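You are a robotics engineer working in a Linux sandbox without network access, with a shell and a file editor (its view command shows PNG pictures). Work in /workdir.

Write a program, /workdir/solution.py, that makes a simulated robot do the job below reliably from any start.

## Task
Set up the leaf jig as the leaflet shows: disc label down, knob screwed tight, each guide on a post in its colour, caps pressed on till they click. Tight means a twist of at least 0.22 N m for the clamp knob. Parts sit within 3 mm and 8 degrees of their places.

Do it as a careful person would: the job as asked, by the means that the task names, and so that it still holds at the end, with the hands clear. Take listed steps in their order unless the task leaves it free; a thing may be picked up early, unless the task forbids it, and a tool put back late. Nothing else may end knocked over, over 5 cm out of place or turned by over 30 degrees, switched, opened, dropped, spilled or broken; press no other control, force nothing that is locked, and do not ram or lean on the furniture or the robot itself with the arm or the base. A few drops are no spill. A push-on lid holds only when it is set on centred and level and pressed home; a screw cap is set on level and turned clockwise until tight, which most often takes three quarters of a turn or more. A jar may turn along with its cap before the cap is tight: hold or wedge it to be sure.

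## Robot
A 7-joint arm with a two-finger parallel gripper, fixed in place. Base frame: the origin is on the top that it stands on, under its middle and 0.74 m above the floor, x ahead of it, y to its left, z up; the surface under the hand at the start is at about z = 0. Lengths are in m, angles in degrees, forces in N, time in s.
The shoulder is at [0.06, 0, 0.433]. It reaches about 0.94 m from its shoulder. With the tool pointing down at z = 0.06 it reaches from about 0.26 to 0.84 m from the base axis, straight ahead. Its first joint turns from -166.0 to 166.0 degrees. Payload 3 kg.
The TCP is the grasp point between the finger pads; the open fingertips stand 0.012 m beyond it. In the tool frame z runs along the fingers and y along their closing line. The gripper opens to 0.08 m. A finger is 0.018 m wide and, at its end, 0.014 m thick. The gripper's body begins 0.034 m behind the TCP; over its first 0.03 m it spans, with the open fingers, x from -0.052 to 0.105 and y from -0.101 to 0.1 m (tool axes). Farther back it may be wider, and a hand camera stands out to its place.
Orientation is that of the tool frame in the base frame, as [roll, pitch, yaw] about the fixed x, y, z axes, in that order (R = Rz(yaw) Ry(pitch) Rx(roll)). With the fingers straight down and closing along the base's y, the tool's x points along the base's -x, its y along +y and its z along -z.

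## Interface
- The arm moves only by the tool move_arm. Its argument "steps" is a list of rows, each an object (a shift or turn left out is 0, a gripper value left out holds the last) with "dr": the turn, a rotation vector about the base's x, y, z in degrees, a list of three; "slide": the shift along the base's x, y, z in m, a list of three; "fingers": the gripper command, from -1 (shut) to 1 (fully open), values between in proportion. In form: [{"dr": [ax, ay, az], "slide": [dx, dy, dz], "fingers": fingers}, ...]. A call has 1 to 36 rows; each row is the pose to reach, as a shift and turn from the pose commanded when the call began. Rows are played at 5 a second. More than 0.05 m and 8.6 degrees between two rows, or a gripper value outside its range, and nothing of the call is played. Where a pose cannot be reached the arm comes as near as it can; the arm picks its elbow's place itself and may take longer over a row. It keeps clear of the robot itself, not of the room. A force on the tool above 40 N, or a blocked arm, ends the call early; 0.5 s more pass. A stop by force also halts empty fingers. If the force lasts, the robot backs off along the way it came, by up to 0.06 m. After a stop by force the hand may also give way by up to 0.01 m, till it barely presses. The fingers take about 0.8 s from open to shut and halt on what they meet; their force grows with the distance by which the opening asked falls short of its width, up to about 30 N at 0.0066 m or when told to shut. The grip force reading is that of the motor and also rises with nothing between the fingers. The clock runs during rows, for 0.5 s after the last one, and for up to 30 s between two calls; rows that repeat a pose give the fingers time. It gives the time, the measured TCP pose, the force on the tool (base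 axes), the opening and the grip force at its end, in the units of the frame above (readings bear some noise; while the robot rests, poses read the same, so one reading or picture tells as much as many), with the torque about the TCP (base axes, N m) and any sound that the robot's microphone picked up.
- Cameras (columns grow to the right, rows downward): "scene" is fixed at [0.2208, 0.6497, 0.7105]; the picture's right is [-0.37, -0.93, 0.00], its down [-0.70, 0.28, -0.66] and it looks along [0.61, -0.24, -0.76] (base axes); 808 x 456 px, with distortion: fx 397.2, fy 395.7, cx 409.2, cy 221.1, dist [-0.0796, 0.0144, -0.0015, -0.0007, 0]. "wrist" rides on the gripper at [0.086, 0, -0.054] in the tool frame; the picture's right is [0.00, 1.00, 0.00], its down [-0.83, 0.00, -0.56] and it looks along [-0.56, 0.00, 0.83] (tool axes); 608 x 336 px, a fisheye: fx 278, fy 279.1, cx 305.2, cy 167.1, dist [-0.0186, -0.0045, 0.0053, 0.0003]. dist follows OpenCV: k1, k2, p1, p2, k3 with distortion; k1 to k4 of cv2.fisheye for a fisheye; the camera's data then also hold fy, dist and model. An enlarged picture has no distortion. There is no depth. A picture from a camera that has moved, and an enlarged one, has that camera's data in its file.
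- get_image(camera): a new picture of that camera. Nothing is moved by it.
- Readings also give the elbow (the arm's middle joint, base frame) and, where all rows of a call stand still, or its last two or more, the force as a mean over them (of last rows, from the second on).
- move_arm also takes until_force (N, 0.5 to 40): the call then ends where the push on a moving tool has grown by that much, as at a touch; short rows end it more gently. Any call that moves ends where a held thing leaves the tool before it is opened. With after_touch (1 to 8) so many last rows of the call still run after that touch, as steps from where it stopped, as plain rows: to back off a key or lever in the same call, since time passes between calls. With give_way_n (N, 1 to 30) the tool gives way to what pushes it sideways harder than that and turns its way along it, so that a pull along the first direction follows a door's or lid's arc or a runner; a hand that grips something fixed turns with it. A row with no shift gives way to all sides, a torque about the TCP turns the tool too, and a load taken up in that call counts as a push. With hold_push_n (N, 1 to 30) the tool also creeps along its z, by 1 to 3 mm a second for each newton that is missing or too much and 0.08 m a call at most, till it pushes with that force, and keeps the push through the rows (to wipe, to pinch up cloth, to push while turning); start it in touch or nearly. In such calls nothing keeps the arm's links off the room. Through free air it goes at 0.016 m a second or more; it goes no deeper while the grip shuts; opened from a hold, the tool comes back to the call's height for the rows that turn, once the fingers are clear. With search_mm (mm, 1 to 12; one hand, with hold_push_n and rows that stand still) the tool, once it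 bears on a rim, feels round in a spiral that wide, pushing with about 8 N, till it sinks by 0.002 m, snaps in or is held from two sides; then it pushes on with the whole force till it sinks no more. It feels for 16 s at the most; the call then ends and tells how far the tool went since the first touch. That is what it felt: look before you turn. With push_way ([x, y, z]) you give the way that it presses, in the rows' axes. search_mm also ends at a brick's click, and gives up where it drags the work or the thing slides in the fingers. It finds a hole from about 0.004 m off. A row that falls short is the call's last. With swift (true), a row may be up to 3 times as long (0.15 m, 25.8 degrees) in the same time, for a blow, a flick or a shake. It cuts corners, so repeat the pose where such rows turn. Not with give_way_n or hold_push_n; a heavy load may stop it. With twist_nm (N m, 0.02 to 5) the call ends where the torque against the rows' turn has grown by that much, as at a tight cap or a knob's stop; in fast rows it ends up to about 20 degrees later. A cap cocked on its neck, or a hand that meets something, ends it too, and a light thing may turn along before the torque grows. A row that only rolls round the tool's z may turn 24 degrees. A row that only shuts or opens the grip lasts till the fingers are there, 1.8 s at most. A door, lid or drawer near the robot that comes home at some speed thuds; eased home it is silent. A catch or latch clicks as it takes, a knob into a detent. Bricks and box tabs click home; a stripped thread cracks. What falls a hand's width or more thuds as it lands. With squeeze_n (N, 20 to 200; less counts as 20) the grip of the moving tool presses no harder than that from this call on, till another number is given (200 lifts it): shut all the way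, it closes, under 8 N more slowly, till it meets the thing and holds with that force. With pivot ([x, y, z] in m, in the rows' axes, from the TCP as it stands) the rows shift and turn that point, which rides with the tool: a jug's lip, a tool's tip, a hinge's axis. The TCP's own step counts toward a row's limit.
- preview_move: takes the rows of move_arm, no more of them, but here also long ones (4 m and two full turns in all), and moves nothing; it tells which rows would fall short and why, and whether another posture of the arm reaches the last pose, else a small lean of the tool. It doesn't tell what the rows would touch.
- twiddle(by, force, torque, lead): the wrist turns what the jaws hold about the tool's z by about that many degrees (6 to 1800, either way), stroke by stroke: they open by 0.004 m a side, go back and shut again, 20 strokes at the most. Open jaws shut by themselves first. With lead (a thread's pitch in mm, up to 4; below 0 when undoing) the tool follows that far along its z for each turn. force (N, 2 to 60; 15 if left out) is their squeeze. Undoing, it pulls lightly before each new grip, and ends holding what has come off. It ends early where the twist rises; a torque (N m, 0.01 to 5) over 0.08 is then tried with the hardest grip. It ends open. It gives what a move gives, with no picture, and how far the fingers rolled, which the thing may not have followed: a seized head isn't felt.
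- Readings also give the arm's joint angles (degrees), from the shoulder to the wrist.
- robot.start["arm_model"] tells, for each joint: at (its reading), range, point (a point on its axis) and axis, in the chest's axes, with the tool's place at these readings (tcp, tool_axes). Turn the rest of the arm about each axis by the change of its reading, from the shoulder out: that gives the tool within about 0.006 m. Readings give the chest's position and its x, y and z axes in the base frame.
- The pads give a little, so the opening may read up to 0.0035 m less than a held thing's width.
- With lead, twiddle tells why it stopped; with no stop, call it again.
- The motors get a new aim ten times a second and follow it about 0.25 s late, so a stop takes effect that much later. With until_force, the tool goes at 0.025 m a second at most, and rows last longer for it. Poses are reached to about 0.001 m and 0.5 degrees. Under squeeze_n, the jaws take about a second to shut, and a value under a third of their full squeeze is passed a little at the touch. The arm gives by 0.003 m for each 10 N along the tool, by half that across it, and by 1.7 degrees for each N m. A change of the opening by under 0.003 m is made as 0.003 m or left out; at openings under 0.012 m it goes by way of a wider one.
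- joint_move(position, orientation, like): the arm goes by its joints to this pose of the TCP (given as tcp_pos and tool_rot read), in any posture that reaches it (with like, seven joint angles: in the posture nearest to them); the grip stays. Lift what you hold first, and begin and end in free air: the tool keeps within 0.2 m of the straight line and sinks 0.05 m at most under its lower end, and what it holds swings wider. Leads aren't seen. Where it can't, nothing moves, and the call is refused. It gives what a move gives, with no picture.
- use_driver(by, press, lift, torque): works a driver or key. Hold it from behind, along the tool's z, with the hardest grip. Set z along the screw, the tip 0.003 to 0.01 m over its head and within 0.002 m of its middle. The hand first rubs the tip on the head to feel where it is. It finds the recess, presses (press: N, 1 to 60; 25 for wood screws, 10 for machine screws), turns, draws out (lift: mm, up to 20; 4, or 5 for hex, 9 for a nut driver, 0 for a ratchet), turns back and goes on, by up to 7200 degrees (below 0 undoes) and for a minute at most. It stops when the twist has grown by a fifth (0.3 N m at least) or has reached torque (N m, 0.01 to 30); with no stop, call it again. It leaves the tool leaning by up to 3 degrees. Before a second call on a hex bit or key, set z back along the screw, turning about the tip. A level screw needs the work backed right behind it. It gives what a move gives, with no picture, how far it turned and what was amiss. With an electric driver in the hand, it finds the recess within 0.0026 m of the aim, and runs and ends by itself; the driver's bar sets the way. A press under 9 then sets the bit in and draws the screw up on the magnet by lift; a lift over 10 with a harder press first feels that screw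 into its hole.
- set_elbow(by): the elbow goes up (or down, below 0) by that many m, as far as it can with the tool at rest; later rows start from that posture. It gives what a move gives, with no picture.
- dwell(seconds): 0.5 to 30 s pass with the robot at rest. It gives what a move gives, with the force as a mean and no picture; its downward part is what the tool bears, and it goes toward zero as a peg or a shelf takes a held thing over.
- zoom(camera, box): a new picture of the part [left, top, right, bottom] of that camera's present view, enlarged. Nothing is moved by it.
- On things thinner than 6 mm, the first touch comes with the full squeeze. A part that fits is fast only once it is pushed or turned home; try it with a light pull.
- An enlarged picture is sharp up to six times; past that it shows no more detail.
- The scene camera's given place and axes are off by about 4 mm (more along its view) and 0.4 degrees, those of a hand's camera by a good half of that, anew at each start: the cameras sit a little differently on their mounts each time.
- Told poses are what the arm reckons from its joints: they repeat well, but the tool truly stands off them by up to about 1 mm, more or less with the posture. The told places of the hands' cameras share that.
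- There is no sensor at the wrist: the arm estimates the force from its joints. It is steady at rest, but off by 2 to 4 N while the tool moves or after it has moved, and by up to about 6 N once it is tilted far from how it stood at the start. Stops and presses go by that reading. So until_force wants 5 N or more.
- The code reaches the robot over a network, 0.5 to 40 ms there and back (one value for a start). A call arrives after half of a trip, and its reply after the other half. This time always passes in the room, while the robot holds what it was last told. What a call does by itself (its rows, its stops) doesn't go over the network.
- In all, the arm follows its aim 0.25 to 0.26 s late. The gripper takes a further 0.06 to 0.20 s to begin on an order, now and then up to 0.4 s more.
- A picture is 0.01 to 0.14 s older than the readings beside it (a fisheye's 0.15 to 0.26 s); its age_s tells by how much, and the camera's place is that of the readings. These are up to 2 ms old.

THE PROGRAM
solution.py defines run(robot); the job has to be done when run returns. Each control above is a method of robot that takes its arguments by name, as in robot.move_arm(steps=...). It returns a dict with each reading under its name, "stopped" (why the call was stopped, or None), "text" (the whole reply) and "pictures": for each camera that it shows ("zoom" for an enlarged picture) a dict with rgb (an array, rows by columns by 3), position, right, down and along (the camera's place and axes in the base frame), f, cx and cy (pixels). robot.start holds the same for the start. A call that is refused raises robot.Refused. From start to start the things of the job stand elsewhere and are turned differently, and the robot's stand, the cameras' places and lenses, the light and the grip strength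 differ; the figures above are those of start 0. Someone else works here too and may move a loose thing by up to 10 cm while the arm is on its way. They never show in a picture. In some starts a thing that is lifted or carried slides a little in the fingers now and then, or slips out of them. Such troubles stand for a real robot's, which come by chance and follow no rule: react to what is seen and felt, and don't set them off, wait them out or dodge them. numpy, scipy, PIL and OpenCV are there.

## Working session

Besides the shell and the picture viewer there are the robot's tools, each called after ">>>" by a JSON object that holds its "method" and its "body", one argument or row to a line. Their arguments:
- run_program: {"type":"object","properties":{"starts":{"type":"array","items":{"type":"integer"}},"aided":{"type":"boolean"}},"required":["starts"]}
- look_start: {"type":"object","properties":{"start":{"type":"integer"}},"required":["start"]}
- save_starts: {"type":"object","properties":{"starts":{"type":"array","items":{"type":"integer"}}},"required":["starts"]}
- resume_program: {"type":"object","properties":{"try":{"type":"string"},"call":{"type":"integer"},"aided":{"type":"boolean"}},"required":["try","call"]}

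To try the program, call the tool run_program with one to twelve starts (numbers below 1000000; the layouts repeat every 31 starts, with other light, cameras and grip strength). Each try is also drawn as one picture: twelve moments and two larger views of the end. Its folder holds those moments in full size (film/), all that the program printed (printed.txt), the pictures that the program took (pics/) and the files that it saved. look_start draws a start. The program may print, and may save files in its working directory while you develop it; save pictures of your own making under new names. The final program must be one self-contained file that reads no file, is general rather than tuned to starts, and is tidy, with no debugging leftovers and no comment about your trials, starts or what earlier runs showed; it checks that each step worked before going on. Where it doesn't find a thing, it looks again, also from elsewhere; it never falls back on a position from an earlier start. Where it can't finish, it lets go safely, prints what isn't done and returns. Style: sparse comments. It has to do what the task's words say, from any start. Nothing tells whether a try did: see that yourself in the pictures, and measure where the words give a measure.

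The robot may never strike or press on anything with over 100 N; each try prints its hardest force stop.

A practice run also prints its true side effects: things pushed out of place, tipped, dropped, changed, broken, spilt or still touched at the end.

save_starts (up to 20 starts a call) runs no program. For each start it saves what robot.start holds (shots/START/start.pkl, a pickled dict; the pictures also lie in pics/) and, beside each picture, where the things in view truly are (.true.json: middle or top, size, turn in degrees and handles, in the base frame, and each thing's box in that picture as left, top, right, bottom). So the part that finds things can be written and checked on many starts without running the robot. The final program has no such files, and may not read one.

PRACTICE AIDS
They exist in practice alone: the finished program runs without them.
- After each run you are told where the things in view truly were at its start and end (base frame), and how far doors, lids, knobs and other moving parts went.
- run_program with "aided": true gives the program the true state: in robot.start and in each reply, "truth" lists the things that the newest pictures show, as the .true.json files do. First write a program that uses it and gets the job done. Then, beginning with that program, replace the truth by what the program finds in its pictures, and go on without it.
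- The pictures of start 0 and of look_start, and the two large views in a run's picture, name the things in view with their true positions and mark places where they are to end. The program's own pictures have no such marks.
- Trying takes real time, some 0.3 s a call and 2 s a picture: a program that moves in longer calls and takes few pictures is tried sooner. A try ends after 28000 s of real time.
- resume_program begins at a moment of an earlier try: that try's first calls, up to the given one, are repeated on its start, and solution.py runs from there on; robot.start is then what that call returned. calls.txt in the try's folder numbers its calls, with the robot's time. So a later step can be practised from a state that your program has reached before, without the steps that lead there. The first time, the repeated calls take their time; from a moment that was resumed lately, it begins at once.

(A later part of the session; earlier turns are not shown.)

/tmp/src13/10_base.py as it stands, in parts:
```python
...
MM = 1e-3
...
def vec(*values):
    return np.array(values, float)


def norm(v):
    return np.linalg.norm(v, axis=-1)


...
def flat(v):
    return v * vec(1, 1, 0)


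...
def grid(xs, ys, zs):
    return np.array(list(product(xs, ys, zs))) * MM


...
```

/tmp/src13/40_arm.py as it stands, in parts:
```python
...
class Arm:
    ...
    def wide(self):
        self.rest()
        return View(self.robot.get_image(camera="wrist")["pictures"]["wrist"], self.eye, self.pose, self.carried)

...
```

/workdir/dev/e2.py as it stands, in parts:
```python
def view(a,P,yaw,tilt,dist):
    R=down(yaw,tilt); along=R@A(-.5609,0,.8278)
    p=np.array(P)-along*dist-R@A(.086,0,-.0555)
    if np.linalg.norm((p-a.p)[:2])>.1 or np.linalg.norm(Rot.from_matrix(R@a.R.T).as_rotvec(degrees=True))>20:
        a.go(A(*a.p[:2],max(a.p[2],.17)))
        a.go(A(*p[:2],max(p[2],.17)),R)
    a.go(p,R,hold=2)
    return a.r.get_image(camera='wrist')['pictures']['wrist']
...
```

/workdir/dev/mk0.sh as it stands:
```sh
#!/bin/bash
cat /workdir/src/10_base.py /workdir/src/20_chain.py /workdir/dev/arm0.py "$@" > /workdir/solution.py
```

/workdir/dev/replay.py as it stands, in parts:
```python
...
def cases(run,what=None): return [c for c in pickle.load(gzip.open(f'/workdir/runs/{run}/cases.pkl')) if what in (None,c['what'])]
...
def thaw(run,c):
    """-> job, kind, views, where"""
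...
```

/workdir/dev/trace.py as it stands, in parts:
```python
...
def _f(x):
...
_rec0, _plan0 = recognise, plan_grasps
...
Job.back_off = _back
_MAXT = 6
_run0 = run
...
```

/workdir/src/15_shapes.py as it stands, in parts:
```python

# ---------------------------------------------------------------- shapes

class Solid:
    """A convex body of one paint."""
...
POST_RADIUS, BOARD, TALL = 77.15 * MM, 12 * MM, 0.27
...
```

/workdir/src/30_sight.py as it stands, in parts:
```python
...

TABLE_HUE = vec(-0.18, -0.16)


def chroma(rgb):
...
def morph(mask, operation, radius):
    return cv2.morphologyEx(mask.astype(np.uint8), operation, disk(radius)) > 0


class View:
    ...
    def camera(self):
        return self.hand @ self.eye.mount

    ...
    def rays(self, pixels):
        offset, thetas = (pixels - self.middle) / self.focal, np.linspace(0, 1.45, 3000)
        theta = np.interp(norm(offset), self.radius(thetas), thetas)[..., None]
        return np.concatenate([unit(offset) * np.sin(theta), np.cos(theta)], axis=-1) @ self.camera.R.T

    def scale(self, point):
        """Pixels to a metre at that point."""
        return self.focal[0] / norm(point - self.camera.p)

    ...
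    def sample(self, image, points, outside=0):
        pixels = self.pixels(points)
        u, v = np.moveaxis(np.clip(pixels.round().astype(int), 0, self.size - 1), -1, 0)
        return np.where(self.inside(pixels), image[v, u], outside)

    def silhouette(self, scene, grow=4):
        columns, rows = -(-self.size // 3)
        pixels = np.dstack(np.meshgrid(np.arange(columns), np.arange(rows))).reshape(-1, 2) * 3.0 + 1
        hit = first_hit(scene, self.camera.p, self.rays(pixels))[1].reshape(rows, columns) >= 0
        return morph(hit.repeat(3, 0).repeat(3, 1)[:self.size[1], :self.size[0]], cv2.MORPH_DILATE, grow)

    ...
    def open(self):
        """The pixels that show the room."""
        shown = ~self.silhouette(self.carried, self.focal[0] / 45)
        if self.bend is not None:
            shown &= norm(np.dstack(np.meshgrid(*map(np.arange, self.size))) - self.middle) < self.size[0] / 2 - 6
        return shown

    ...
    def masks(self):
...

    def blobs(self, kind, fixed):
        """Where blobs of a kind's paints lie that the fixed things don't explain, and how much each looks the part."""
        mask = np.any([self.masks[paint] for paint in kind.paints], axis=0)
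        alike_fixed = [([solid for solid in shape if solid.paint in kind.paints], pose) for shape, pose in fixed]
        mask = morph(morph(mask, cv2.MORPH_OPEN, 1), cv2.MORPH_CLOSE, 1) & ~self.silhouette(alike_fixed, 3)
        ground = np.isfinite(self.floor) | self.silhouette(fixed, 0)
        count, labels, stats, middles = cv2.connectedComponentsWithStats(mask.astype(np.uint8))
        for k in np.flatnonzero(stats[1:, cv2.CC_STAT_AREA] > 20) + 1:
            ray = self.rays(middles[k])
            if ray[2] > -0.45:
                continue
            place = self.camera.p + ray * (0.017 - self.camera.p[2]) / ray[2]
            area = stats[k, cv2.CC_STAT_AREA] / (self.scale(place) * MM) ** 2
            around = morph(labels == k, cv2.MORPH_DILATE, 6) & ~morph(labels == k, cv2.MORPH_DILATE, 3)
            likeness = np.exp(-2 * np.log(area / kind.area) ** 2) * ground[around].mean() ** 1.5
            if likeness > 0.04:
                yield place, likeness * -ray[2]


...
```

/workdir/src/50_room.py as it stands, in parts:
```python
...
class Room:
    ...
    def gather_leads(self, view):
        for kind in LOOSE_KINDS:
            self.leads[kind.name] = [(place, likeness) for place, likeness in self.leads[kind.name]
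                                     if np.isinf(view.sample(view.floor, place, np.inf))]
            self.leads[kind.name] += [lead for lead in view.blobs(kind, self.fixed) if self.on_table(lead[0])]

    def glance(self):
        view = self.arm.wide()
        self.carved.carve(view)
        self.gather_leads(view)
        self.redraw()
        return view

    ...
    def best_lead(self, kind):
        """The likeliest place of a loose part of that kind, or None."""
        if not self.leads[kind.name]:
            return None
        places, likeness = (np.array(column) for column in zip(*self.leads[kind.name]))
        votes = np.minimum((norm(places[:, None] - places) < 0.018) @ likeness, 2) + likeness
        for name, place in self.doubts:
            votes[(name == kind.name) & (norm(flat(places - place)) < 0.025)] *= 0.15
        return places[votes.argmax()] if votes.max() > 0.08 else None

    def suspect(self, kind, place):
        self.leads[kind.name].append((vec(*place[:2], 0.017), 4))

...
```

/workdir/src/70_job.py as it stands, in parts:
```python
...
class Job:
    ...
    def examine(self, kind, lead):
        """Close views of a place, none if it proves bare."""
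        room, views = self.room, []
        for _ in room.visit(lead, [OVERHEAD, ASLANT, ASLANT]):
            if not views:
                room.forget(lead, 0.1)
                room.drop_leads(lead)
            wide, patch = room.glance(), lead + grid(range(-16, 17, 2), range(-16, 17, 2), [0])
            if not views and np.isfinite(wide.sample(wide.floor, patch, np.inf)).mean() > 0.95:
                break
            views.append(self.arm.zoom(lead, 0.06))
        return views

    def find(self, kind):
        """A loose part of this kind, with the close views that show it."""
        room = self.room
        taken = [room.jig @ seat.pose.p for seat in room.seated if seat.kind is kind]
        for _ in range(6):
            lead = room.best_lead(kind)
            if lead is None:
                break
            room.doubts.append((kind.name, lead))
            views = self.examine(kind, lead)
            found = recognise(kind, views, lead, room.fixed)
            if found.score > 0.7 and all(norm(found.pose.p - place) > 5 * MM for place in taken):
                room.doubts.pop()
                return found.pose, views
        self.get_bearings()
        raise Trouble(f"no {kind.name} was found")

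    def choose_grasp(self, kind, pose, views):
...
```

View /tmp/m0.png

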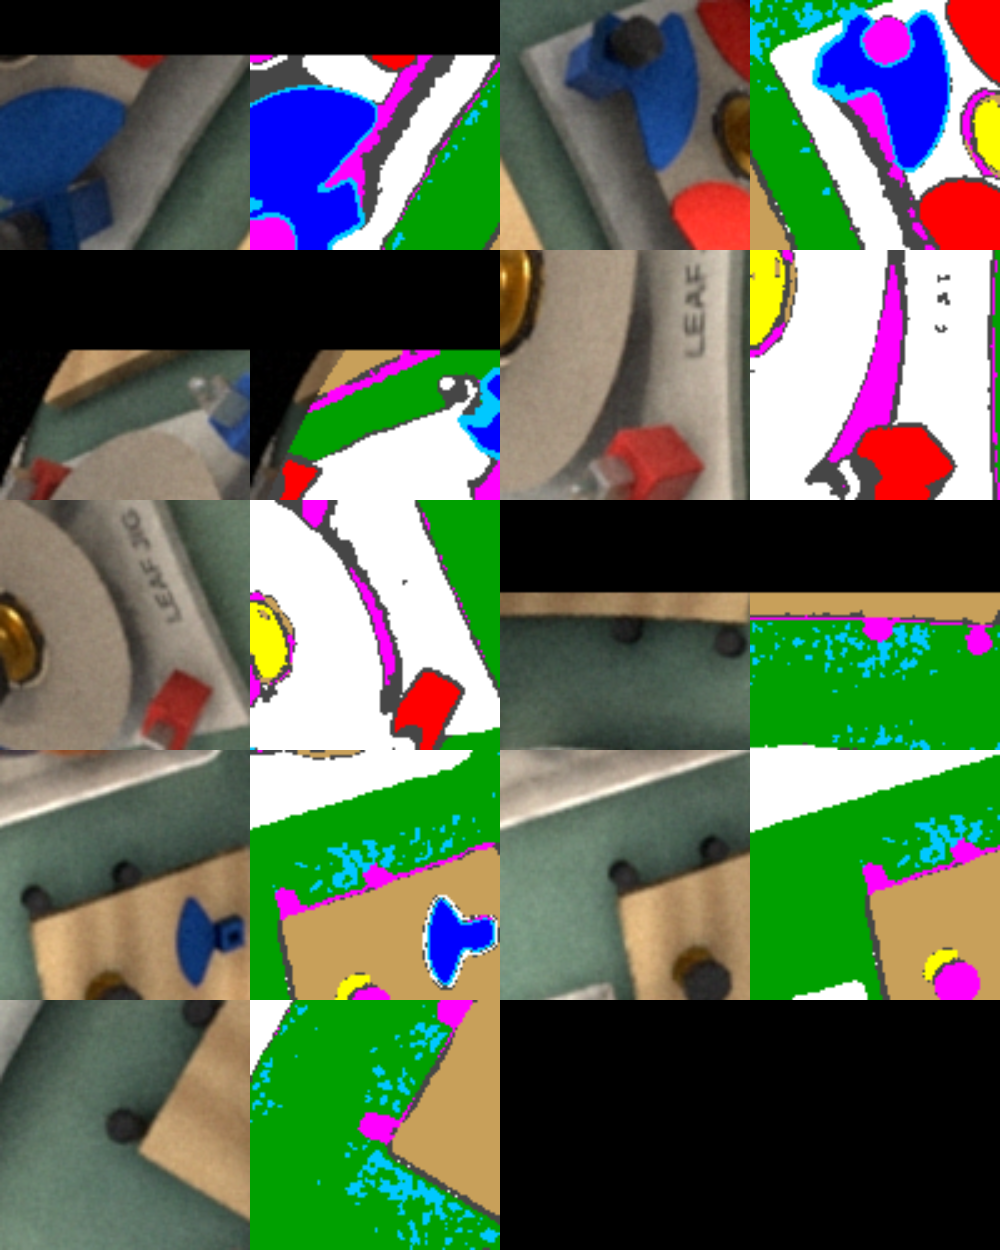

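```bash
cd /workdir && cat > dev/ed.py <<'EOF'
S='/workdir/src/15_shapes.py'; V='/workdir/src/30_sight.py'; R='/workdir/src/50_room.py'; G='/workdir/src/60_grasp.py'; J='/workdir/src/70_job.py'; A='/workdir/src/40_arm.py'; C='/workdir/src/20_chain.py'; B='/workdir/src/10_base.py'
def sub(f, a, b, n=1):
    s=open(f).read(); assert s.count(a)==n, (f,a,s.count(a)); open(f,'w').write(s.replace(a,b))
def between(f, a, b, new):
    s=open(f).read(); i=s.index(a); j=s.index(b,i+1) if b else len(s); open(f,'w').write(s[:i]+new+s[j:])
EOF
python3 - <<'EOF'
exec(open('/workdir/dev/ed.py').read())
between(V,'    def blobs(self','\n\n# ------','''    def shows_bare(self, place, half):
        """Whether there is only table or board to be seen within half (mm) of a place."""
        spread = np.linspace(-half, half, 9)
        return np.isfinite(self.sample(self.floor, flat(place) + grid(spread, spread, [BOARD / MM]), np.inf)).all()

    def blobs(self, kind, fixed):
        """Where blobs of a kind's paints lie that the fixed things don't explain, and how much each looks the part."""
        mask = np.any([self.masks[paint] for paint in kind.paints], axis=0)
        alike_fixed = [([solid for solid in shape if solid.paint in kind.paints], pose) for shape, pose in fixed]
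        mask = morph(morph(mask, cv2.MORPH_OPEN, 1), cv2.MORPH_CLOSE, 1) & ~self.silhouette(alike_fixed, 3)
        ground = np.maximum(np.isfinite(self.floor), 0.4 * self.silhouette(fixed, 0))
        _, labels, stats, _ = cv2.connectedComponentsWithStats(mask.astype(np.uint8))
        depth = cv2.distanceTransform(mask.astype(np.uint8), cv2.DIST_L2, 3)
        for k in np.flatnonzero(stats[1:, cv2.CC_STAT_AREA] > 20) + 1:
            blob = labels == k
            ray = self.rays(np.average(np.argwhere(blob)[:, ::-1], axis=0, weights=depth[blob] ** 2))
            if ray[2] > -0.45:
                continue
            place = self.camera.p + ray * (LEAD_LEVEL - self.camera.p[2]) / ray[2]
            usual = kind.area * (self.scale(place) * MM) ** 2
            around = morph(blob, cv2.MORPH_DILATE, 6) & ~morph(blob, cv2.MORPH_DILATE, 3)
            likeness = (np.exp(-2 * np.log(blob.sum() / usual) ** 2) * ground[around].mean() ** 1.5
                        * min(1, 14 * depth[blob].max() ** 2 / usual))
            if likeness > 0.03:
                yield place, likeness * -ray[2]
''')
sub(V,'TABLE_HUE = vec(-0.18, -0.16)\n','TABLE_HUE = vec(-0.18, -0.16)\nLEAD_LEVEL = 17 * MM\n')
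sub(R,'''            self.leads[kind.name] = [(place, likeness) for place, likeness in self.leads[kind.name]
                                     if np.isinf(view.sample(view.floor, place, np.inf))]
''','''            self.leads[kind.name] = [lead for lead in self.leads[kind.name] if not view.shows_bare(lead[0], 14)]
''')
sub(R,'votes = np.minimum((norm(places[:, None] - places) < 0.018) @ likeness, 2) + likeness','votes = likeness * np.minimum((norm(places[:, None] - places) < 0.018).sum(1), 3)')
sub(R,'vec(*place[:2], 0.017), 4','vec(*place[:2], LEAD_LEVEL), 4')
sub(J,'''            wide, patch = room.glance(), lead + grid(range(-16, 17, 2), range(-16, 17, 2), [0])
            if not views and np.isfinite(wide.sample(wide.floor, patch, np.inf)).mean() > 0.95:
''','''            if room.glance().shows_bare(lead, 16) and not views:
''')
sub(J,'found.score > 0.7 and all(norm(found.pose.p - place) > 5 * MM for place in taken)','found.score > 0.62 and all(norm(flat(found.pose.p - place)) > 5 * MM for place in taken)')
EOF
sed -i 's/^_MAXT = 6/_MAXT = 8/' dev/trace.py; dev/mk.sh; cd dev; cat > t6.py <<'EOF'
import sys
exec(open('replay.py').read())
for run in sys.argv[1:]:
    print(run)
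    for c in cases(run,'plan'):
        job,kind,views,pose=thaw(run,c)
        _S['job']=job
        gs=sorted(_plan0(kind,pose,views,job.room),key=lambda g:g.cost)
        print(c['n'],kind.name,_f(pose),len(gs),[round(float(g.cost),1) for g in gs[:4]])
        try: print('    ',_f(job.choose_grasp(kind,pose,views)[0]))
        except Trouble as e: print('    ',e)
EOF
python3 t6.py 013_start0
```

```text
1757 solution.py
013_start0
126 knob <[438.7 -69.5  13.1] tilt 0.0@74 x@-12.3> 140 [0.3, 0.3, 0.3, 0.3]
     Grasp(<[438.7 -69.4  41.9] tilt 180.0@-106 x@177.7> open 49 inhand <[ 0.   0.  28.8] tilt 180.0@-90 x@-170.0> cost 0.30)
184 red guide <[408.5  16.1  12.1] tilt 0.2@-125 x@48.5> 34 [0.0, 0.0, 0.0, 0.0]
     Grasp(<[408.4  16.1  26.4] tilt 179.8@55 x@-131.5> open 36 inhand <[ 0.   0.  14.3] tilt 180.0@89 x@180.0> cost 0.00)
229 red guide <[759.2 387.2   4.8] tilt 16.5@10 x@134.6> 56 [1.2, 1.2, 1.5, 1.5]
     Grasp(<[759.1 385.7  21. ] tilt 165.0@45 x@-135.4> open 27 inhand <[ 3.1 -0.  16. ] tilt 151.4@-180 x@90.0> cost 8.71)
246 red guide <[759.5 387.3   4.9] tilt 16.3@11 x@134.6> 54 [0.9, 0.9, 1.2, 1.2]
     Grasp(<[759.1 385.5  23.3] tilt 150.0@45 x@44.6> open 27 inhand <[-8.   0.  16.7] tilt 136.5@0 x@-90.0> cost 10.93)
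262 red guide <[759.2 387.4   4.5] tilt 16.3@10 x@134.6> 54 [1.8, 1.8, 1.8, 1.8]
     Grasp(<[761.5 388.2  21.6] tilt 165.0@45 x@-135.4> open 27 inhand <[ 6.6 -0.  16. ] tilt 151.6@180 x@90.0> cost 10.71)
315 red guide <[759.3 387.3   4.4] tilt 16.4@10 x@134.6> 56 [1.5, 1.5, 1.8, 1.8]
     Grasp(<[761.6 388.1  21.5] tilt 165.0@45 x@-135.4> open 27 inhand <[ 6.6  0.  16. ] tilt 151.5@-180 x@90.0> cost 9.41)
332 red guide <[759.5 387.3   4.7] tilt 16.4@10 x@134.7> 56 [1.5, 1.5, 1.8, 1.8]
     Grasp(<[761.8 388.2  21.8] tilt 165.0@45 x@-135.3> open 27 inhand <[ 6.6  0.  16. ] tilt 151.5@-180 x@90.0> cost 9.41)
349 red guide <[759.4 387.1   4.8] tilt 16.4@11 x@134.6> 52 [1.8, 1.8, 2.1, 2.1]
     Grasp(<[759.3 385.6  21. ] tilt 165.0@45 x@-135.4> open 27 inhand <[ 3.1  0.  16. ] tilt 151.5@-180 x@90.0> cost 8.71)
```

>>> {"method": "run_program", "body": {
  "starts": [0,1,2,3,4,5,6,7,10,12,15,18],
  "aided": true
}}

```text
start 0: the program ran to its end; ended at 780 s after 474 calls; force stops 0; side effects: jig guide is still touched; picture: runs/014_start0/film.png
truly, at the start (base frame, m): leaf jig base middle [0.52, 0.145, 0.029], turned -135.0 degrees; recordable disc middle [0.722, 0.246, 0.071], turned 45.0 degrees; red arc guide middle [0.747, 0.402, 0.014], turned -46.0 degrees; blue arc guide middle [0.59, 0.273, 0.019], turned -99.0 degrees; red arc guide middle [0.422, 0.031, 0.019], turned -132.0 degrees; blue arc guide middle [0.325, -0.032, 0.019], turned 144.0 degrees; black post cap middle [0.779, 0.353, 0.007], turned -5.0 degrees; black post cap middle [0.64, 0.216, 0.019], turned -135.0 degrees; black post cap middle [0.541, -0.033, 0.009], turned -137.0 degrees; black post cap middle [0.402, -0.133, 0.009], turned -138.0 degrees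; clamp knob middle [0.438, -0.069, 0.029], turned 9.0 degrees; leaf jig leaflet middle [0.688, -0.052, 0.133], turned -143.0 degrees; jig knob board middle [0.375, -0.014, 0.006], turned -135.0 degrees; orange club t-shirt middle [0.214, -0.265, 0.039], its own corners (two of the hem, then the upper outer ends) [[0.135, -0.208, 0.006], [0.186, -0.283, 0.006], [0.221, -0.362, 0.005], [0.246, -0.182, 0.005]], the middle of its top edge [0.31, -0.309, 0.015], 21% lying open; shirt basket middle [0.212, -0.269, 0.033], turned -135.0 degrees
truly, at the end (base frame, m): leaf jig base middle [0.519, 0.145, 0.029], turned -135.0 degrees; recordable disc middle [0.519, 0.144, 0.037], turned 45.0 degrees; red arc guide middle [0.749, 0.407, 0.013], turned -39.0 degrees; blue arc guide middle [0.59, 0.273, 0.019], turned -99.0 degrees; red arc guide middle [0.519, 0.088, 0.044], turned -90.0 degrees; blue arc guide middle [0.325, -0.032, 0.019], turned 144.0 degrees; black post cap middle [0.779, 0.353, 0.007], turned -5.0 degrees; black post cap middle [0.64, 0.216, 0.019], turned -135.0 degrees; black post cap middle [0.541, -0.033, 0.009], turned -137.0 degrees; black post cap middle [0.402, -0.133, 0.009], turned -138.0 degrees; clamp knob middle [0.519, 0.145, 0.054], turned 25.0 degrees; jig disc board middle [0.679, 0.29, 0.016], turned -135.0 degrees; mug middle [1.075, 0.339, 0.048], turned 85.0 degrees; leaf jig leaflet middle [0.688, -0.052, 0.133], turned -143.0 degrees
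Trying again: the fingers met something on the way to the red guide
Trying again: the fingers met something on the way to the red guide
Trying again: the fingers met something on the way to the red guide
Trying again: the fingers met something on the way to the red guide
Trying again: the fingers met something on the way to the red guide
Trying again: the fingers met something on the way to the red guide
Trying again: the fingers met something on the way to the red guide
Trying again: the fingers met something on the way to the red guide
Trying again: the fingers met something on the way to the red guide
^^^^^^
SystemError: dev abort

calls 474 wall 702 cpu 41

start 1: the program ran to its end; ended at 1224 s after 874 calls; force stops 0; side effects: none; picture: runs/014_start1/film.png
truly, at the start (base frame, m): leaf jig base middle [0.265, 0.42, 0.029], turned -90.0 degrees; recordable disc middle [0.336, 0.635, 0.071], turned 90.0 degrees; red arc guide middle [0.182, 0.692, 0.019], turned -33.0 degrees; blue arc guide middle [0.179, 0.578, 0.017], turned -56.0 degrees; red arc guide middle [0.249, 0.271, 0.019], turned -153.0 degrees; blue arc guide middle [0.232, 0.157, 0.019], turned -180.0 degrees; black post cap middle [0.342, 0.751, 0.007], turned 162.0 degrees; black post cap middle [0.328, 0.548, 0.019], turned 150.0 degrees; black post cap middle [0.383, 0.245, 0.009], turned -88.0 degrees; black post cap middle [0.376, 0.217, 0.007], turned 146.0 degrees; clamp knob middle [0.335, 0.167, 0.029], turned -99.0 degrees; leaf jig leaflet middle [0.518, 0.439, 0.133], turned -94.0 degrees; jig knob board middle [0.275, 0.205, 0.006], turned -90.0 degrees
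truly, at the end (base frame, m): leaf jig base middle [0.264, 0.419, 0.029], turned -90.0 degrees; recordable disc middle [0.265, 0.419, 0.037], turned 90.0 degrees; red arc guide middle [0.305, 0.38, 0.044], turned -45.0 degrees; blue arc guide middle [0.222, 0.377, 0.044], turned -135.0 degrees; red arc guide middle [0.224, 0.46, 0.044], turned 136.0 degrees; blue arc guide middle [0.307, 0.462, 0.044], turned 46.0 degrees; black post cap middle [0.319, 0.474, 0.058], turned 151.0 degrees; black post cap middle [0.21, 0.474, 0.058], turned 177.0 degrees; black post cap middle [0.383, 0.245, 0.009], turned -88.0 degrees; black post cap middle [0.376, 0.217, 0.007], turned 146.0 degrees; clamp knob middle [0.264, 0.419, 0.054], turned -73.0 degrees; orange club t-shirt middle [0.339, -0.086, 0.039], its own corners (two of the hem, then the upper outer ends) [[0.242, -0.101, 0.006], [0.332, -0.119, 0.006], [0.412, -0.15, 0.005], [0.303, -0.005, 0.005]], the middle of its top edge [0.438, -0.049, 0.015], 21% lying open; shirt basket middle [0.34, -0.09, 0.033], turned -90.0 degrees
Trying again: the arm didn't get there (it fell short)
Trying again: there is no clear grasp on the cap
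Trying again: there is no clear grasp on the cap
Trying again: there is no clear grasp on the cap
Trying again: there is no clear grasp on the cap
Trying again: no cap was found
Trying again: no cap was found
Trying again: no cap was found
Trying again: no cap was found
^^^^^^
SystemError: dev abort

calls 874 wall 1119 cpu 101

start 2: the program ran to its end; ended at 543 s after 439 calls; force stops 0; side effects: none; picture: runs/014_start2/film.png
truly, at the start (base frame, m): leaf jig base middle [0.265, 0.47, 0.029], turned -90.0 degrees; recordable disc middle [0.337, 0.685, 0.071], turned 90.0 degrees; red arc guide middle [0.198, 0.791, 0.019], turned 144.0 degrees; blue arc guide middle [0.261, 0.636, 0.019], turned 176.0 degrees; red arc guide middle [0.229, 0.312, 0.019], turned 27.0 degrees; blue arc guide middle [0.232, 0.207, 0.019], turned -180.0 degrees; black post cap middle [0.291, 0.725, 0.019], turned 151.0 degrees; black post cap middle [0.339, 0.78, 0.019], turned 76.0 degrees; black post cap middle [0.329, 0.229, 0.019], turned -35.0 degrees; black post cap middle [0.363, 0.193, 0.019], turned -83.0 degrees; clamp knob middle [0.366, 0.09, 0.017], turned -146.0 degrees; leaf jig leaflet middle [0.54, 0.47, 0.133], turned -88.0 degrees; jig knob board middle [0.275, 0.255, 0.006], turned -90.0 degrees
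truly, at the end (base frame, m): leaf jig base middle [0.265, 0.47, 0.029], turned -90.0 degrees; recordable disc middle [0.265, 0.47, 0.037], turned 90.0 degrees; red arc guide middle [0.198, 0.791, 0.019], turned 144.0 degrees; blue arc guide middle [0.261, 0.636, 0.019], turned 176.0 degrees; red arc guide middle [0.229, 0.312, 0.019], turned 27.0 degrees; blue arc guide middle [0.232, 0.207, 0.019], turned -180.0 degrees; black post cap middle [0.339, 0.78, 0.019], turned 76.0 degrees; black post cap middle [0.329, 0.229, 0.019], turned -35.0 degrees; black post cap middle [0.363, 0.193, 0.019], turned -83.0 degrees; clamp knob middle [0.366, 0.09, 0.017], turned -146.0 degrees; orange club t-shirt middle [0.339, -0.037, 0.039], its own corners (two of the hem, then the upper outer ends) [[0.242, -0.052, 0.007], [0.331, -0.07, 0.006], [0.412, -0.101, 0.005], [0.303, 0.045, 0.005]], the middle of its top edge [0.438, 0.0, 0.015], 21% lying open; shirt basket middle [0.34, -0.041, 0.033], turned -90.0 degrees
Trying again: there is no clear grasp on the knob
Trying again: there is no clear grasp on the knob
Trying again: no knob was found
Trying again: no knob was found
Trying again: no knob was found
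Trying again: no knob was found
Trying again: no knob was found
Trying again: no knob was found
Trying again: no knob was found
^^^^^^
SystemError: dev abort

calls 439 wall 461 cpu 59

start 3: the program ran to its end; ended at 974 s after 630 calls; force stops 0; side effects: none; picture: runs/014_start3/film.png
truly, at the start (base frame, m): leaf jig base middle [0.52, 0.145, 0.029], turned -135.0 degrees; recordable disc middle [0.718, 0.247, 0.071], turned 43.0 degrees; red arc guide middle [0.684, 0.354, 0.019], turned -121.0 degrees; blue arc guide middle [0.612, 0.291, 0.019], turned 133.0 degrees; red arc guide middle [0.391, 0.047, 0.019], turned 37.0 degrees; blue arc guide middle [0.31, -0.018, 0.019], turned 135.0 degrees; black post cap middle [0.646, 0.214, 0.019], turned 42.0 degrees; black post cap middle [0.796, 0.313, 0.019], turned -173.0 degrees; black post cap middle [0.488, -0.013, 0.019], turned -16.0 degrees; black post cap middle [0.272, -0.116, 0.007], turned -117.0 degrees; clamp knob middle [0.433, -0.051, 0.029], turned -13.0 degrees; leaf jig leaflet middle [0.658, -0.046, 0.133], turned -132.0 degrees; jig knob board middle [0.375, -0.014, 0.006], turned -135.0 degrees; jig disc board middle [0.676, 0.292, 0.016], turned -137.0 degrees
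truly, at the end (base frame, m): leaf jig base middle [0.52, 0.145, 0.029], turned -135.0 degrees; recordable disc middle [0.52, 0.144, 0.037], turned 43.0 degrees; red arc guide middle [0.519, 0.201, 0.044], turned 90.0 degrees; blue arc guide middle [0.579, 0.145, 0.044], turned 1.0 degrees; red arc guide middle [0.52, 0.088, 0.044], turned -90.0 degrees; blue arc guide middle [0.46, 0.145, 0.044], turned 180.0 degrees; black post cap middle [0.597, 0.144, 0.058], turned 38.0 degrees; black post cap middle [0.443, 0.145, 0.058], turned -173.0 degrees; black post cap middle [0.52, 0.222, 0.058], turned -24.0 degrees; black post cap middle [0.519, 0.068, 0.058], turned 60.0 degrees; clamp knob middle [0.52, 0.145, 0.054], turned 15.0 degrees; leaf jig leaflet middle [0.658, -0.046, 0.133], turned -132.0 degrees; jig disc board middle [0.676, 0.292, 0.016], turned -137.0 degrees; jig knob board middle [0.375, -0.014, 0.006], turned -135.0 degrees
The leaf jig is set up.
calls 630 wall 958 cpu 55

start 4: the program ran to its end; ended at 1063 s after 724 calls; force stops 0; side effects: none; picture: runs/014_start4/film.png
truly, at the start (base frame, m): leaf jig base middle [0.265, 0.47, 0.029], turned -90.0 degrees; recordable disc middle [0.336, 0.685, 0.071], turned 90.0 degrees; red arc guide middle [0.2, 0.788, 0.019], turned -23.0 degrees; blue arc guide middle [0.191, 0.603, 0.019], turned 60.0 degrees; red arc guide middle [0.225, 0.34, 0.019], turned -3.0 degrees; blue arc guide middle [0.232, 0.207, 0.019], turned -180.0 degrees; black post cap middle [0.327, 0.775, 0.019], turned 30.0 degrees; black post cap middle [0.308, 0.69, 0.019], turned -176.0 degrees; black post cap middle [0.362, 0.255, 0.019], turned -32.0 degrees; black post cap middle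 [0.32, 0.325, 0.019], turned 170.0 degrees; clamp knob middle [0.401, 0.168, 0.017], turned -92.0 degrees; leaf jig leaflet middle [0.539, 0.467, 0.133], turned -85.0 degrees; jig knob board middle [0.275, 0.255, 0.006], turned -90.0 degrees; orange club t-shirt middle [0.339, -0.036, 0.039], its own corners (two of the hem, then the upper outer ends) [[0.242, -0.051, 0.006], [0.331, -0.069, 0.006], [0.412, -0.1, 0.005], [0.303, 0.045, 0.005]], the middle of its top edge [0.438, 0.001, 0.015], 21% lying open; shirt basket middle [0.34, -0.04, 0.033], turned -90.0 degrees
truly, at the end (base frame, m): leaf jig base middle [0.265, 0.47, 0.029], turned -90.0 degrees; recordable disc middle [0.265, 0.47, 0.037], turned 89.0 degrees; red arc guide middle [0.225, 0.51, 0.044], turned 135.0 degrees; blue arc guide middle [0.307, 0.513, 0.044], turned 45.0 degrees; red arc guide middle [0.305, 0.43, 0.044], turned -45.0 degrees; blue arc guide middle [0.223, 0.428, 0.044], turned -135.0 degrees; black post cap middle [0.211, 0.416, 0.058], turned -155.0 degrees; black post cap middle [0.308, 0.69, 0.019], turned -176.0 degrees; black post cap middle [0.319, 0.525, 0.058], turned 5.0 degrees; black post cap middle [0.319, 0.416, 0.058], turned -166.0 degrees; clamp knob middle [0.265, 0.47, 0.054], turned -159.0 degrees; jig knob board middle [0.275, 0.255, 0.006], turned -90.0 degrees; jig disc board middle [0.275, 0.685, 0.016], turned -90.0 degrees; leaf jig leaflet middle [0.539, 0.467, 0.133], turned -85.0 degrees
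Trying again: the red guide is no longer where it was
Trying again: there is no clear grasp on the red guide
Trying again: there is no clear grasp on the red guide
Trying again: there is no clear grasp on the red guide
Trying again: there is no clear grasp on the red guide
Trying again: there is no clear grasp on the red guide
Trying again: there is no clear grasp on the red guide
Trying again: there is no clear grasp on the red guide
Trying again: the arm didn't get there (it fell short)
^^^^^^
SystemError: dev abort

calls 724 wall 1032 cpu 68

start 5: the program ran to its end; ended at 969 s after 632 calls; force stops 0; side effects: none; picture: runs/014_start5/film.png
truly, at the start (base frame, m): leaf jig base middle [0.45, 0.161, 0.029], turned -144.0 degrees; recordable disc middle [0.687, 0.211, 0.071], turned 45.0 degrees; red arc guide middle [0.643, 0.367, 0.019], turned 6.0 degrees; blue arc guide middle [0.584, 0.257, 0.019], turned -145.0 degrees; red arc guide middle [0.345, 0.012, 0.019], turned 135.0 degrees; blue arc guide middle [0.275, -0.053, 0.019], turned 135.0 degrees; black post cap middle [0.668, 0.247, 0.019], turned 107.0 degrees; black post cap middle [0.63, 0.155, 0.019], turned 132.0 degrees; black post cap middle [0.353, 0.098, 0.007], turned -172.0 degrees; black post cap middle [0.464, 0.014, 0.007], turned 17.0 degrees; clamp knob middle [0.376, -0.109, 0.029], turned -95.0 degrees; leaf jig leaflet middle [0.618, -0.137, 0.133], turned -128.0 degrees; jig knob board middle [0.339, -0.05, 0.006], turned -135.0 degrees; orange club t-shirt middle [0.179, -0.3, 0.039], its own corners (two of the hem, then the upper outer ends) [[0.1, -0.243, 0.006], [0.15, -0.318, 0.006], [0.186, -0.397, 0.005], [0.211, -0.217, 0.005]],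 the middle of its top edge [0.275, -0.345, 0.015], 21% lying open; shirt basket middle [0.177, -0.304, 0.033], turned -135.0 degrees
truly, at the end (base frame, m): leaf jig base middle [0.449, 0.161, 0.029], turned -143.0 degrees; recordable disc middle [0.449, 0.161, 0.037], turned 36.0 degrees; red arc guide middle [0.457, 0.217, 0.044], turned 81.0 degrees; blue arc guide middle [0.39, 0.17, 0.044], turned 172.0 degrees; red arc guide middle [0.441, 0.106, 0.044], turned -98.0 degrees; blue arc guide middle [0.508, 0.152, 0.044], turned -9.0 degrees; black post cap middle [0.373, 0.173, 0.058], turned 124.0 degrees; black post cap middle [0.438, 0.085, 0.058], turned 129.0 degrees; black post cap middle [0.525, 0.15, 0.058], turned -67.0 degrees; black post cap middle [0.461, 0.238, 0.058], turned -79.0 degrees; clamp knob middle [0.449, 0.161, 0.054], turned -68.0 degrees; jig disc board middle [0.643, 0.254, 0.016], turned -135.0 degrees; jig knob board middle [0.339, -0.05, 0.006], turned -135.0 degrees; leaf jig leaflet middle [0.618, -0.137, 0.133], turned -128.0 degrees
Trying again: the arm didn't get there (it fell short)
The leaf jig is set up.
calls 632 wall 946 cpu 54

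start 6: the program ran to its end; ended at 1572 s after 1120 calls; force stops 0; side effects: none; picture: runs/014_start6/film.png
truly, at the start (base frame, m): leaf jig base middle [0.265, 0.47, 0.029], turned -90.0 degrees; recordable disc middle [0.334, 0.683, 0.071], turned 91.0 degrees; red arc guide middle [0.231, 0.728, 0.019], turned -179.0 degrees; blue arc guide middle [0.171, 0.638, 0.016], turned -92.0 degrees; red arc guide middle [0.197, 0.328, 0.019], turned -101.0 degrees; blue arc guide middle [0.232, 0.207, 0.019], turned -180.0 degrees; black post cap middle [0.265, 0.8, 0.007], turned 56.0 degrees; black post cap middle [0.347, 0.599, 0.019], turned 119.0 degrees; black post cap middle [0.351, 0.135, 0.009], turned 9.0 degrees; black post cap middle [0.347, 0.242, 0.019], turned -134.0 degrees; clamp knob middle [0.297, 0.179, 0.029], turned -2.0 degrees; jig knob board middle [0.275, 0.255, 0.006], turned -90.0 degrees; leaf jig leaflet middle [0.523, 0.567, 0.133], turned -94.0 degrees; orange club t-shirt middle [0.339, -0.036, 0.039], its own corners (two of the hem, then the upper outer ends) [[0.242, -0.051, 0.006], [0.331, -0.069, 0.006], [0.412, -0.1, 0.005], [0.303, 0.045, 0.005]], the middle of its top edge [0.438, 0.001, 0.015], 21% lying open
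truly, at the end (base frame, m): leaf jig base middle [0.265, 0.47, 0.029], turned -90.0 degrees; recordable disc middle [0.265, 0.47, 0.037], turned 89.0 degrees; red arc guide middle [0.305, 0.43, 0.044], turned -45.0 degrees; blue arc guide middle [0.307, 0.512, 0.044], turned 45.0 degrees; red arc guide middle [0.224, 0.51, 0.044], turned 135.0 degrees; blue arc guide middle [0.222, 0.428, 0.044], turned -135.0 degrees; black post cap middle [0.21, 0.415, 0.058], turned -170.0 degrees; black post cap middle [0.319, 0.415, 0.058], turned 120.0 degrees; black post cap middle [0.479, -0.05, 0.009], turned 169.0 degrees; black post cap middle [0.21, 0.524, 0.058], turned -90.0 degrees; clamp knob middle [0.265, 0.47, 0.054], turned 15.0 degrees; orange club t-shirt middle [0.339, -0.036, 0.039], its own corners (two of the hem, then the upper outer ends) [[0.242, -0.051, 0.006], [0.331, -0.069, 0.006], [0.412, -0.1, 0.005], [0.303, 0.045, 0.005]], the middle of its top edge [0.438, 0.001, 0.015], 21% lying open; shirt basket middle [0.34, -0.04, 0.033], turned -90.0 degrees
Trying again: the red guide is no longer where it was
Trying again: the arm didn't get there (stopped in row 9: the held thing left the tool; the commanded pose is now the measured one)
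Trying again: there is no clear grasp on the cap
Trying again: there is no clear grasp on the cap
Trying again: no cap was found
Trying again: no cap was found
Trying again: no cap was found
Trying again: no cap was found
Trying again: no cap was found
^^^^^^
SystemError: dev abort

calls 1120 wall 1405 cpu 125

start 7: the program ran to its end; ended at 1072 s after 723 calls; force stops 0; side effects: none; picture: runs/014_start7/film.png
truly, at the start (base frame, m): leaf jig base middle [0.265, 0.47, 0.029], turned -90.0 degrees; recordable disc middle [0.336, 0.685, 0.071], turned 90.0 degrees; red arc guide middle [0.179, 0.757, 0.017], turned -100.0 degrees; blue arc guide middle [0.216, 0.614, 0.019], turned 163.0 degrees; red arc guide middle [0.258, 0.322, 0.019], turned -15.0 degrees; blue arc guide middle [0.233, 0.21, 0.019], turned 178.0 degrees; black post cap middle [0.288, 0.712, 0.019], turned 93.0 degrees; black post cap middle [0.3, 0.605, 0.019], turned -90.0 degrees; black post cap middle [0.396, 0.352, 0.007], turned -154.0 degrees; black post cap middle [0.284, 0.182, 0.019], turned -82.0 degrees; clamp knob middle [0.451, 0.2, 0.017], turned 28.0 degrees; jig knob board middle [0.278, 0.257, 0.006], turned -92.0 degrees; leaf jig leaflet middle [0.512, 0.525, 0.133], turned -92.0 degrees; orange club t-shirt middle [0.339, -0.036, 0.039], its own corners (two of the hem, then the upper outer ends) [[0.242, -0.051, 0.006], [0.331, -0.069, 0.006], [0.412, -0.1, 0.005], [0.303, 0.045, 0.005]], the middle of its top edge [0.438, 0.001, 0.015], 21% lying open; shirt basket middle [0.34, -0.04, 0.033], turned -90.0 degrees
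truly, at the end (base frame, m): leaf jig base middle [0.264, 0.469, 0.029], turned -90.0 degrees; recordable disc middle [0.264, 0.469, 0.037], turned 89.0 degrees; red arc guide middle [0.224, 0.51, 0.044], turned 135.0 degrees; blue arc guide middle [0.306, 0.512, 0.044], turned 44.0 degrees; red arc guide middle [0.304, 0.43, 0.044], turned -45.0 degrees; blue arc guide middle [0.222, 0.427, 0.044], turned -135.0 degrees; black post cap middle [0.318, 0.524, 0.058], turned 126.0 degrees; black post cap middle [0.21, 0.415, 0.058], turned -88.0 degrees; black post cap middle [0.21, 0.524, 0.058], turned 35.0 degrees; black post cap middle [0.319, 0.415, 0.058], turned -100.0 degrees; clamp knob middle [0.264, 0.469, 0.054], turned -28.0 degrees; jig knob board middle [0.278, 0.257, 0.006], turned -92.0 degrees; jig disc board middle [0.275, 0.685, 0.016], turned -90.0 degrees; leaf jig leaflet middle [0.512, 0.525, 0.133], turned -92.0 degrees
Trying again: the arm didn't get there (stopped in row 3: the held thing left the tool; the commanded pose is now the measured one)
The leaf jig is set up.
calls 723 wall 1043 cpu 65

start 10: the program ran to its end; ended at 944 s after 744 calls; force stops 0; side effects: none; picture: runs/014_start10/film.png
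truly, at the start (base frame, m): leaf jig base middle [0.265, 0.47, 0.029], turned -90.0 degrees; recordable disc middle [0.341, 0.671, 0.071], turned 89.0 degrees; red arc guide middle [0.198, 0.749, 0.019], turned 124.0 degrees; blue arc guide middle [0.236, 0.625, 0.019], turned 179.0 degrees; red arc guide middle [0.235, 0.303, 0.019], turned -180.0 degrees; blue arc guide middle [0.232, 0.207, 0.019], turned -180.0 degrees; black post cap middle [0.306, 0.657, 0.019], turned 19.0 degrees; black post cap middle [0.304, 0.616, 0.019], turned 175.0 degrees; black post cap middle [0.375, 0.404, 0.007], turned -137.0 degrees; black post cap middle [0.376, 0.209, 0.007], turned -77.0 degrees; clamp knob middle [0.399, 0.266, 0.017], turned -92.0 degrees; jig knob board middle [0.275, 0.255, 0.006], turned -90.0 degrees
truly, at the end (base frame, m): leaf jig base middle [0.265, 0.47, 0.029], turned -90.0 degrees; recordable disc middle [0.282, 0.47, 0.043], turned 89.0 degrees; red arc guide middle [0.198, 0.749, 0.019], turned 124.0 degrees; blue arc guide middle [0.236, 0.625, 0.019], turned 179.0 degrees; red arc guide middle [0.235, 0.303, 0.019], turned -180.0 degrees; blue arc guide middle [0.232, 0.207, 0.019], turned -180.0 degrees; black post cap middle [0.306, 0.657, 0.019], turned 19.0 degrees; black post cap middle [0.304, 0.616, 0.019], turned 175.0 degrees; black post cap middle [0.375, 0.404, 0.007], turned -137.0 degrees; clamp knob middle [0.399, 0.266, 0.017], turned -92.0 degrees; jig disc board middle [0.28, 0.672, 0.016], turned -91.0 degrees; jig knob board middle [0.275, 0.255, 0.006], turned -90.0 degrees; leaf jig leaflet middle [0.521, 0.527, 0.133], turned -90.0 degrees
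Trying again: not seen in place: disc label down on the hub
Trying again: the disc wasn't found in its rack
Trying again: the disc wasn't found in its rack
Trying again: the disc wasn't found in its rack
Trying again: the disc wasn't found in its rack
Trying again: the disc wasn't found in its rack
Trying again: the disc wasn't found in its rack
Trying again: the disc wasn't found in its rack
Trying again: the disc wasn't found in its rack
^^^^^^
SystemError: dev abort

calls 744 wall 750 cpu 103

start 12: the program ran to its end; ended at 494 s after 411 calls; force stops 0; side effects: none; picture: runs/014_start12/film.png
truly, at the start (base frame, m): leaf jig base middle [0.555, 0.18, 0.029], turned -135.0 degrees; recordable disc middle [0.758, 0.281, 0.071], turned 45.0 degrees; red arc guide middle [0.712, 0.447, 0.019], turned 28.0 degrees; blue arc guide middle [0.59, 0.333, 0.018], turned -153.0 degrees; red arc guide middle [0.416, 0.083, 0.019], turned 135.0 degrees; blue arc guide middle [0.346, 0.018, 0.019], turned 135.0 degrees; black post cap middle [0.782, 0.425, 0.007], turned 55.0 degrees; black post cap middle [0.719, 0.296, 0.019], turned 79.0 degrees; black post cap middle [0.44, -0.023, 0.019], turned -132.0 degrees; black post cap middle [0.468, 0.149, 0.007], turned -143.0 degrees; clamp knob middle [0.319, -0.087, 0.017], turned -46.0 degrees; jig knob board middle [0.41, 0.021, 0.006], turned -135.0 degrees; leaf jig leaflet middle [0.76, 0.045, 0.133], turned -128.0 degrees; jig disc board middle [0.714, 0.325, 0.016], turned -135.0 degrees
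truly, at the end (base frame, m): leaf jig base middle [0.555, 0.18, 0.029], turned -135.0 degrees; recordable disc middle [0.555, 0.18, 0.037], turned 44.0 degrees; red arc guide middle [0.712, 0.447, 0.019], turned 28.0 degrees; blue arc guide middle [0.59, 0.333, 0.018], turned -153.0 degrees; red arc guide middle [0.416, 0.083, 0.019], turned 135.0 degrees; blue arc guide middle [0.346, 0.018, 0.019], turned 135.0 degrees; black post cap middle [0.782, 0.425, 0.007], turned 55.0 degrees; black post cap middle [0.719, 0.296, 0.019], turned 79.0 degrees; black post cap middle [0.44, -0.023, 0.019], turned -132.0 degrees; black post cap middle [0.468, 0.149, 0.007], turned -143.0 degrees; clamp knob middle [0.319, -0.087, 0.017], turned -46.0 degrees; orange club t-shirt middle [0.25, -0.23, 0.039], its own corners (two of the hem, then the upper outer ends) [[0.17, -0.172, 0.006], [0.221, -0.248, 0.006], [0.256, -0.327, 0.005], [0.281, -0.147, 0.005]], the middle of its top edge [0.345, -0.274, 0.015], 21% lying open; shirt basket middle [0.247, -0.233, 0.033], turned -135.0 degrees; jig knob board middle [0.41, 0.021, 0.006], turned -135.0 degrees
Trying again: there is no clear grasp on the knob
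Trying again: there is no clear grasp on the knob
Trying again: no knob was found
Trying again: no knob was found
Trying again: no knob was found
Trying again: no knob was found
Trying again: no knob was found
Trying again: no knob was found
Trying again: no knob was found
^^^^^^
SystemError: dev abort

calls 411 wall 432 cpu 57

start 15: the program ran to its end; ended at 1452 s after 1052 calls; force stops 0; side effects: none; picture: runs/014_start15/film.png
truly, at the start (base frame, m): leaf jig base middle [0.314, 0.35, 0.029], turned -89.0 degrees; recordable disc middle [0.335, 0.586, 0.071], turned 91.0 degrees; red arc guide middle [0.233, 0.706, 0.014], turned 43.0 degrees; blue arc guide middle [0.232, 0.536, 0.019], turned -179.0 degrees; red arc guide middle [0.235, 0.203, 0.019], turned -180.0 degrees; blue arc guide middle [0.232, 0.107, 0.019], turned -180.0 degrees; black post cap middle [0.331, 0.73, 0.007], turned -123.0 degrees; black post cap middle [0.293, 0.488, 0.019], turned -159.0 degrees; black post cap middle [0.335, 0.183, 0.019], turned -104.0 degrees; black post cap middle [0.375, 0.232, 0.007], turned 55.0 degrees; clamp knob middle [0.359, 0.069, 0.029], turned 63.0 degrees; leaf jig leaflet middle [0.523, 0.329, 0.133], turned -84.0 degrees; jig knob board middle [0.275, 0.155, 0.006], turned -90.0 degrees; jig disc board middle [0.274, 0.585, 0.016], turned -89.0 degrees
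truly, at the end (base frame, m): leaf jig base middle [0.313, 0.35, 0.029], turned -90.0 degrees; recordable disc middle [0.314, 0.35, 0.037], turned 80.0 degrees; red arc guide middle [0.353, 0.311, 0.044], turned -45.0 degrees; blue arc guide middle [0.271, 0.308, 0.044], turned -135.0 degrees; red arc guide middle [0.273, 0.389, 0.044], turned 135.0 degrees; blue arc guide middle [0.355, 0.393, 0.044], turned 46.0 degrees; black post cap middle [0.368, 0.296, 0.058], turned -178.0 degrees; black post cap middle [0.259, 0.295, 0.058], turned -2.0 degrees; black post cap middle [0.258, 0.404, 0.058], turned -74.0 degrees; black post cap middle [0.375, 0.232, 0.007], turned 55.0 degrees; clamp knob middle [0.313, 0.35, 0.054], turned 115.0 degrees; orange club t-shirt middle [0.339, -0.136, 0.039], its own corners (two of the hem, then the upper outer ends) [[0.242, -0.152, 0.006], [0.331, -0.169, 0.006], [0.412, -0.2, 0.005], [0.303, -0.055, 0.005]], the middle of its top edge [0.438, -0.099, 0.015], 21% lying open; shirt basket middle [0.34, -0.14, 0.033], turned -90.0 degrees
Trying again: the fingers met something on the way to the red guide
Trying again: the arm didn't get there (stopped in row 6: the held thing left the tool; the commanded pose is now the measured one)
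Trying again: the arm didn't get there (the held thing left the tool; the commanded pose is now the measured one)
Trying again: the arm didn't get there (it fell short)
Trying again: there is no clear grasp on the cap
Trying again: there is no clear grasp on the cap
Trying again: no cap was found
Trying again: no cap was found
Trying again: no cap was found
^^^^^^
SystemError: dev abort

calls 1052 wall 1331 cpu 109

start 18: the program ran to its end; ended at 939 s after 603 calls; force stops 0; side effects: none; picture: runs/014_start18/film.png
truly, at the start (base frame, m): leaf jig base middle [0.265, 0.42, 0.029], turned -90.0 degrees; recordable disc middle [0.337, 0.635, 0.071], turned 90.0 degrees; red arc guide middle [0.194, 0.713, 0.019], turned -24.0 degrees; blue arc guide middle [0.251, 0.583, 0.019], turned -11.0 degrees; red arc guide middle [0.193, 0.284, 0.019], turned -106.0 degrees; blue arc guide middle [0.232, 0.157, 0.019], turned -180.0 degrees; black post cap middle [0.3, 0.715, 0.019], turned -90.0 degrees; black post cap middle [0.299, 0.655, 0.019], turned 91.0 degrees; black post cap middle [0.289, 0.091, 0.007], turned 7.0 degrees; black post cap middle [0.358, 0.087, 0.007], turned 85.0 degrees; clamp knob middle [0.321, 0.17, 0.029], turned 0.0 degrees; leaf jig leaflet middle [0.487, 0.37, 0.133], turned -93.0 degrees; jig knob board middle [0.275, 0.205, 0.006], turned -90.0 degrees; jig disc board middle [0.275, 0.635, 0.016], turned -90.0 degrees
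truly, at the end (base frame, m): leaf jig base middle [0.264, 0.419, 0.029], turned -90.0 degrees; recordable disc middle [0.265, 0.419, 0.037], turned 89.0 degrees; red arc guide middle [0.305, 0.379, 0.044], turned -45.0 degrees; blue arc guide middle [0.222, 0.377, 0.044], turned -135.0 degrees; red arc guide middle [0.225, 0.46, 0.044], turned 135.0 degrees; blue arc guide middle [0.307, 0.462, 0.044], turned 45.0 degrees; black post cap middle [0.21, 0.365, 0.058], turned -177.0 degrees; black post cap middle [0.21, 0.474, 0.058], turned -166.0 degrees; black post cap middle [0.319, 0.365, 0.058], turned 117.0 degrees; black post cap middle [0.319, 0.474, 0.058], turned 123.0 degrees; clamp knob middle [0.264, 0.419, 0.054], turned 34.0 degrees; leaf jig leaflet middle [0.487, 0.37, 0.133], turned -93.0 degrees; jig disc board middle [0.275, 0.635, 0.016], turned -90.0 degrees; jig knob board middle [0.275, 0.205, 0.006], turned -90.0 degrees
The leaf jig is set up.
calls 603 wall 920 cpu 49
```

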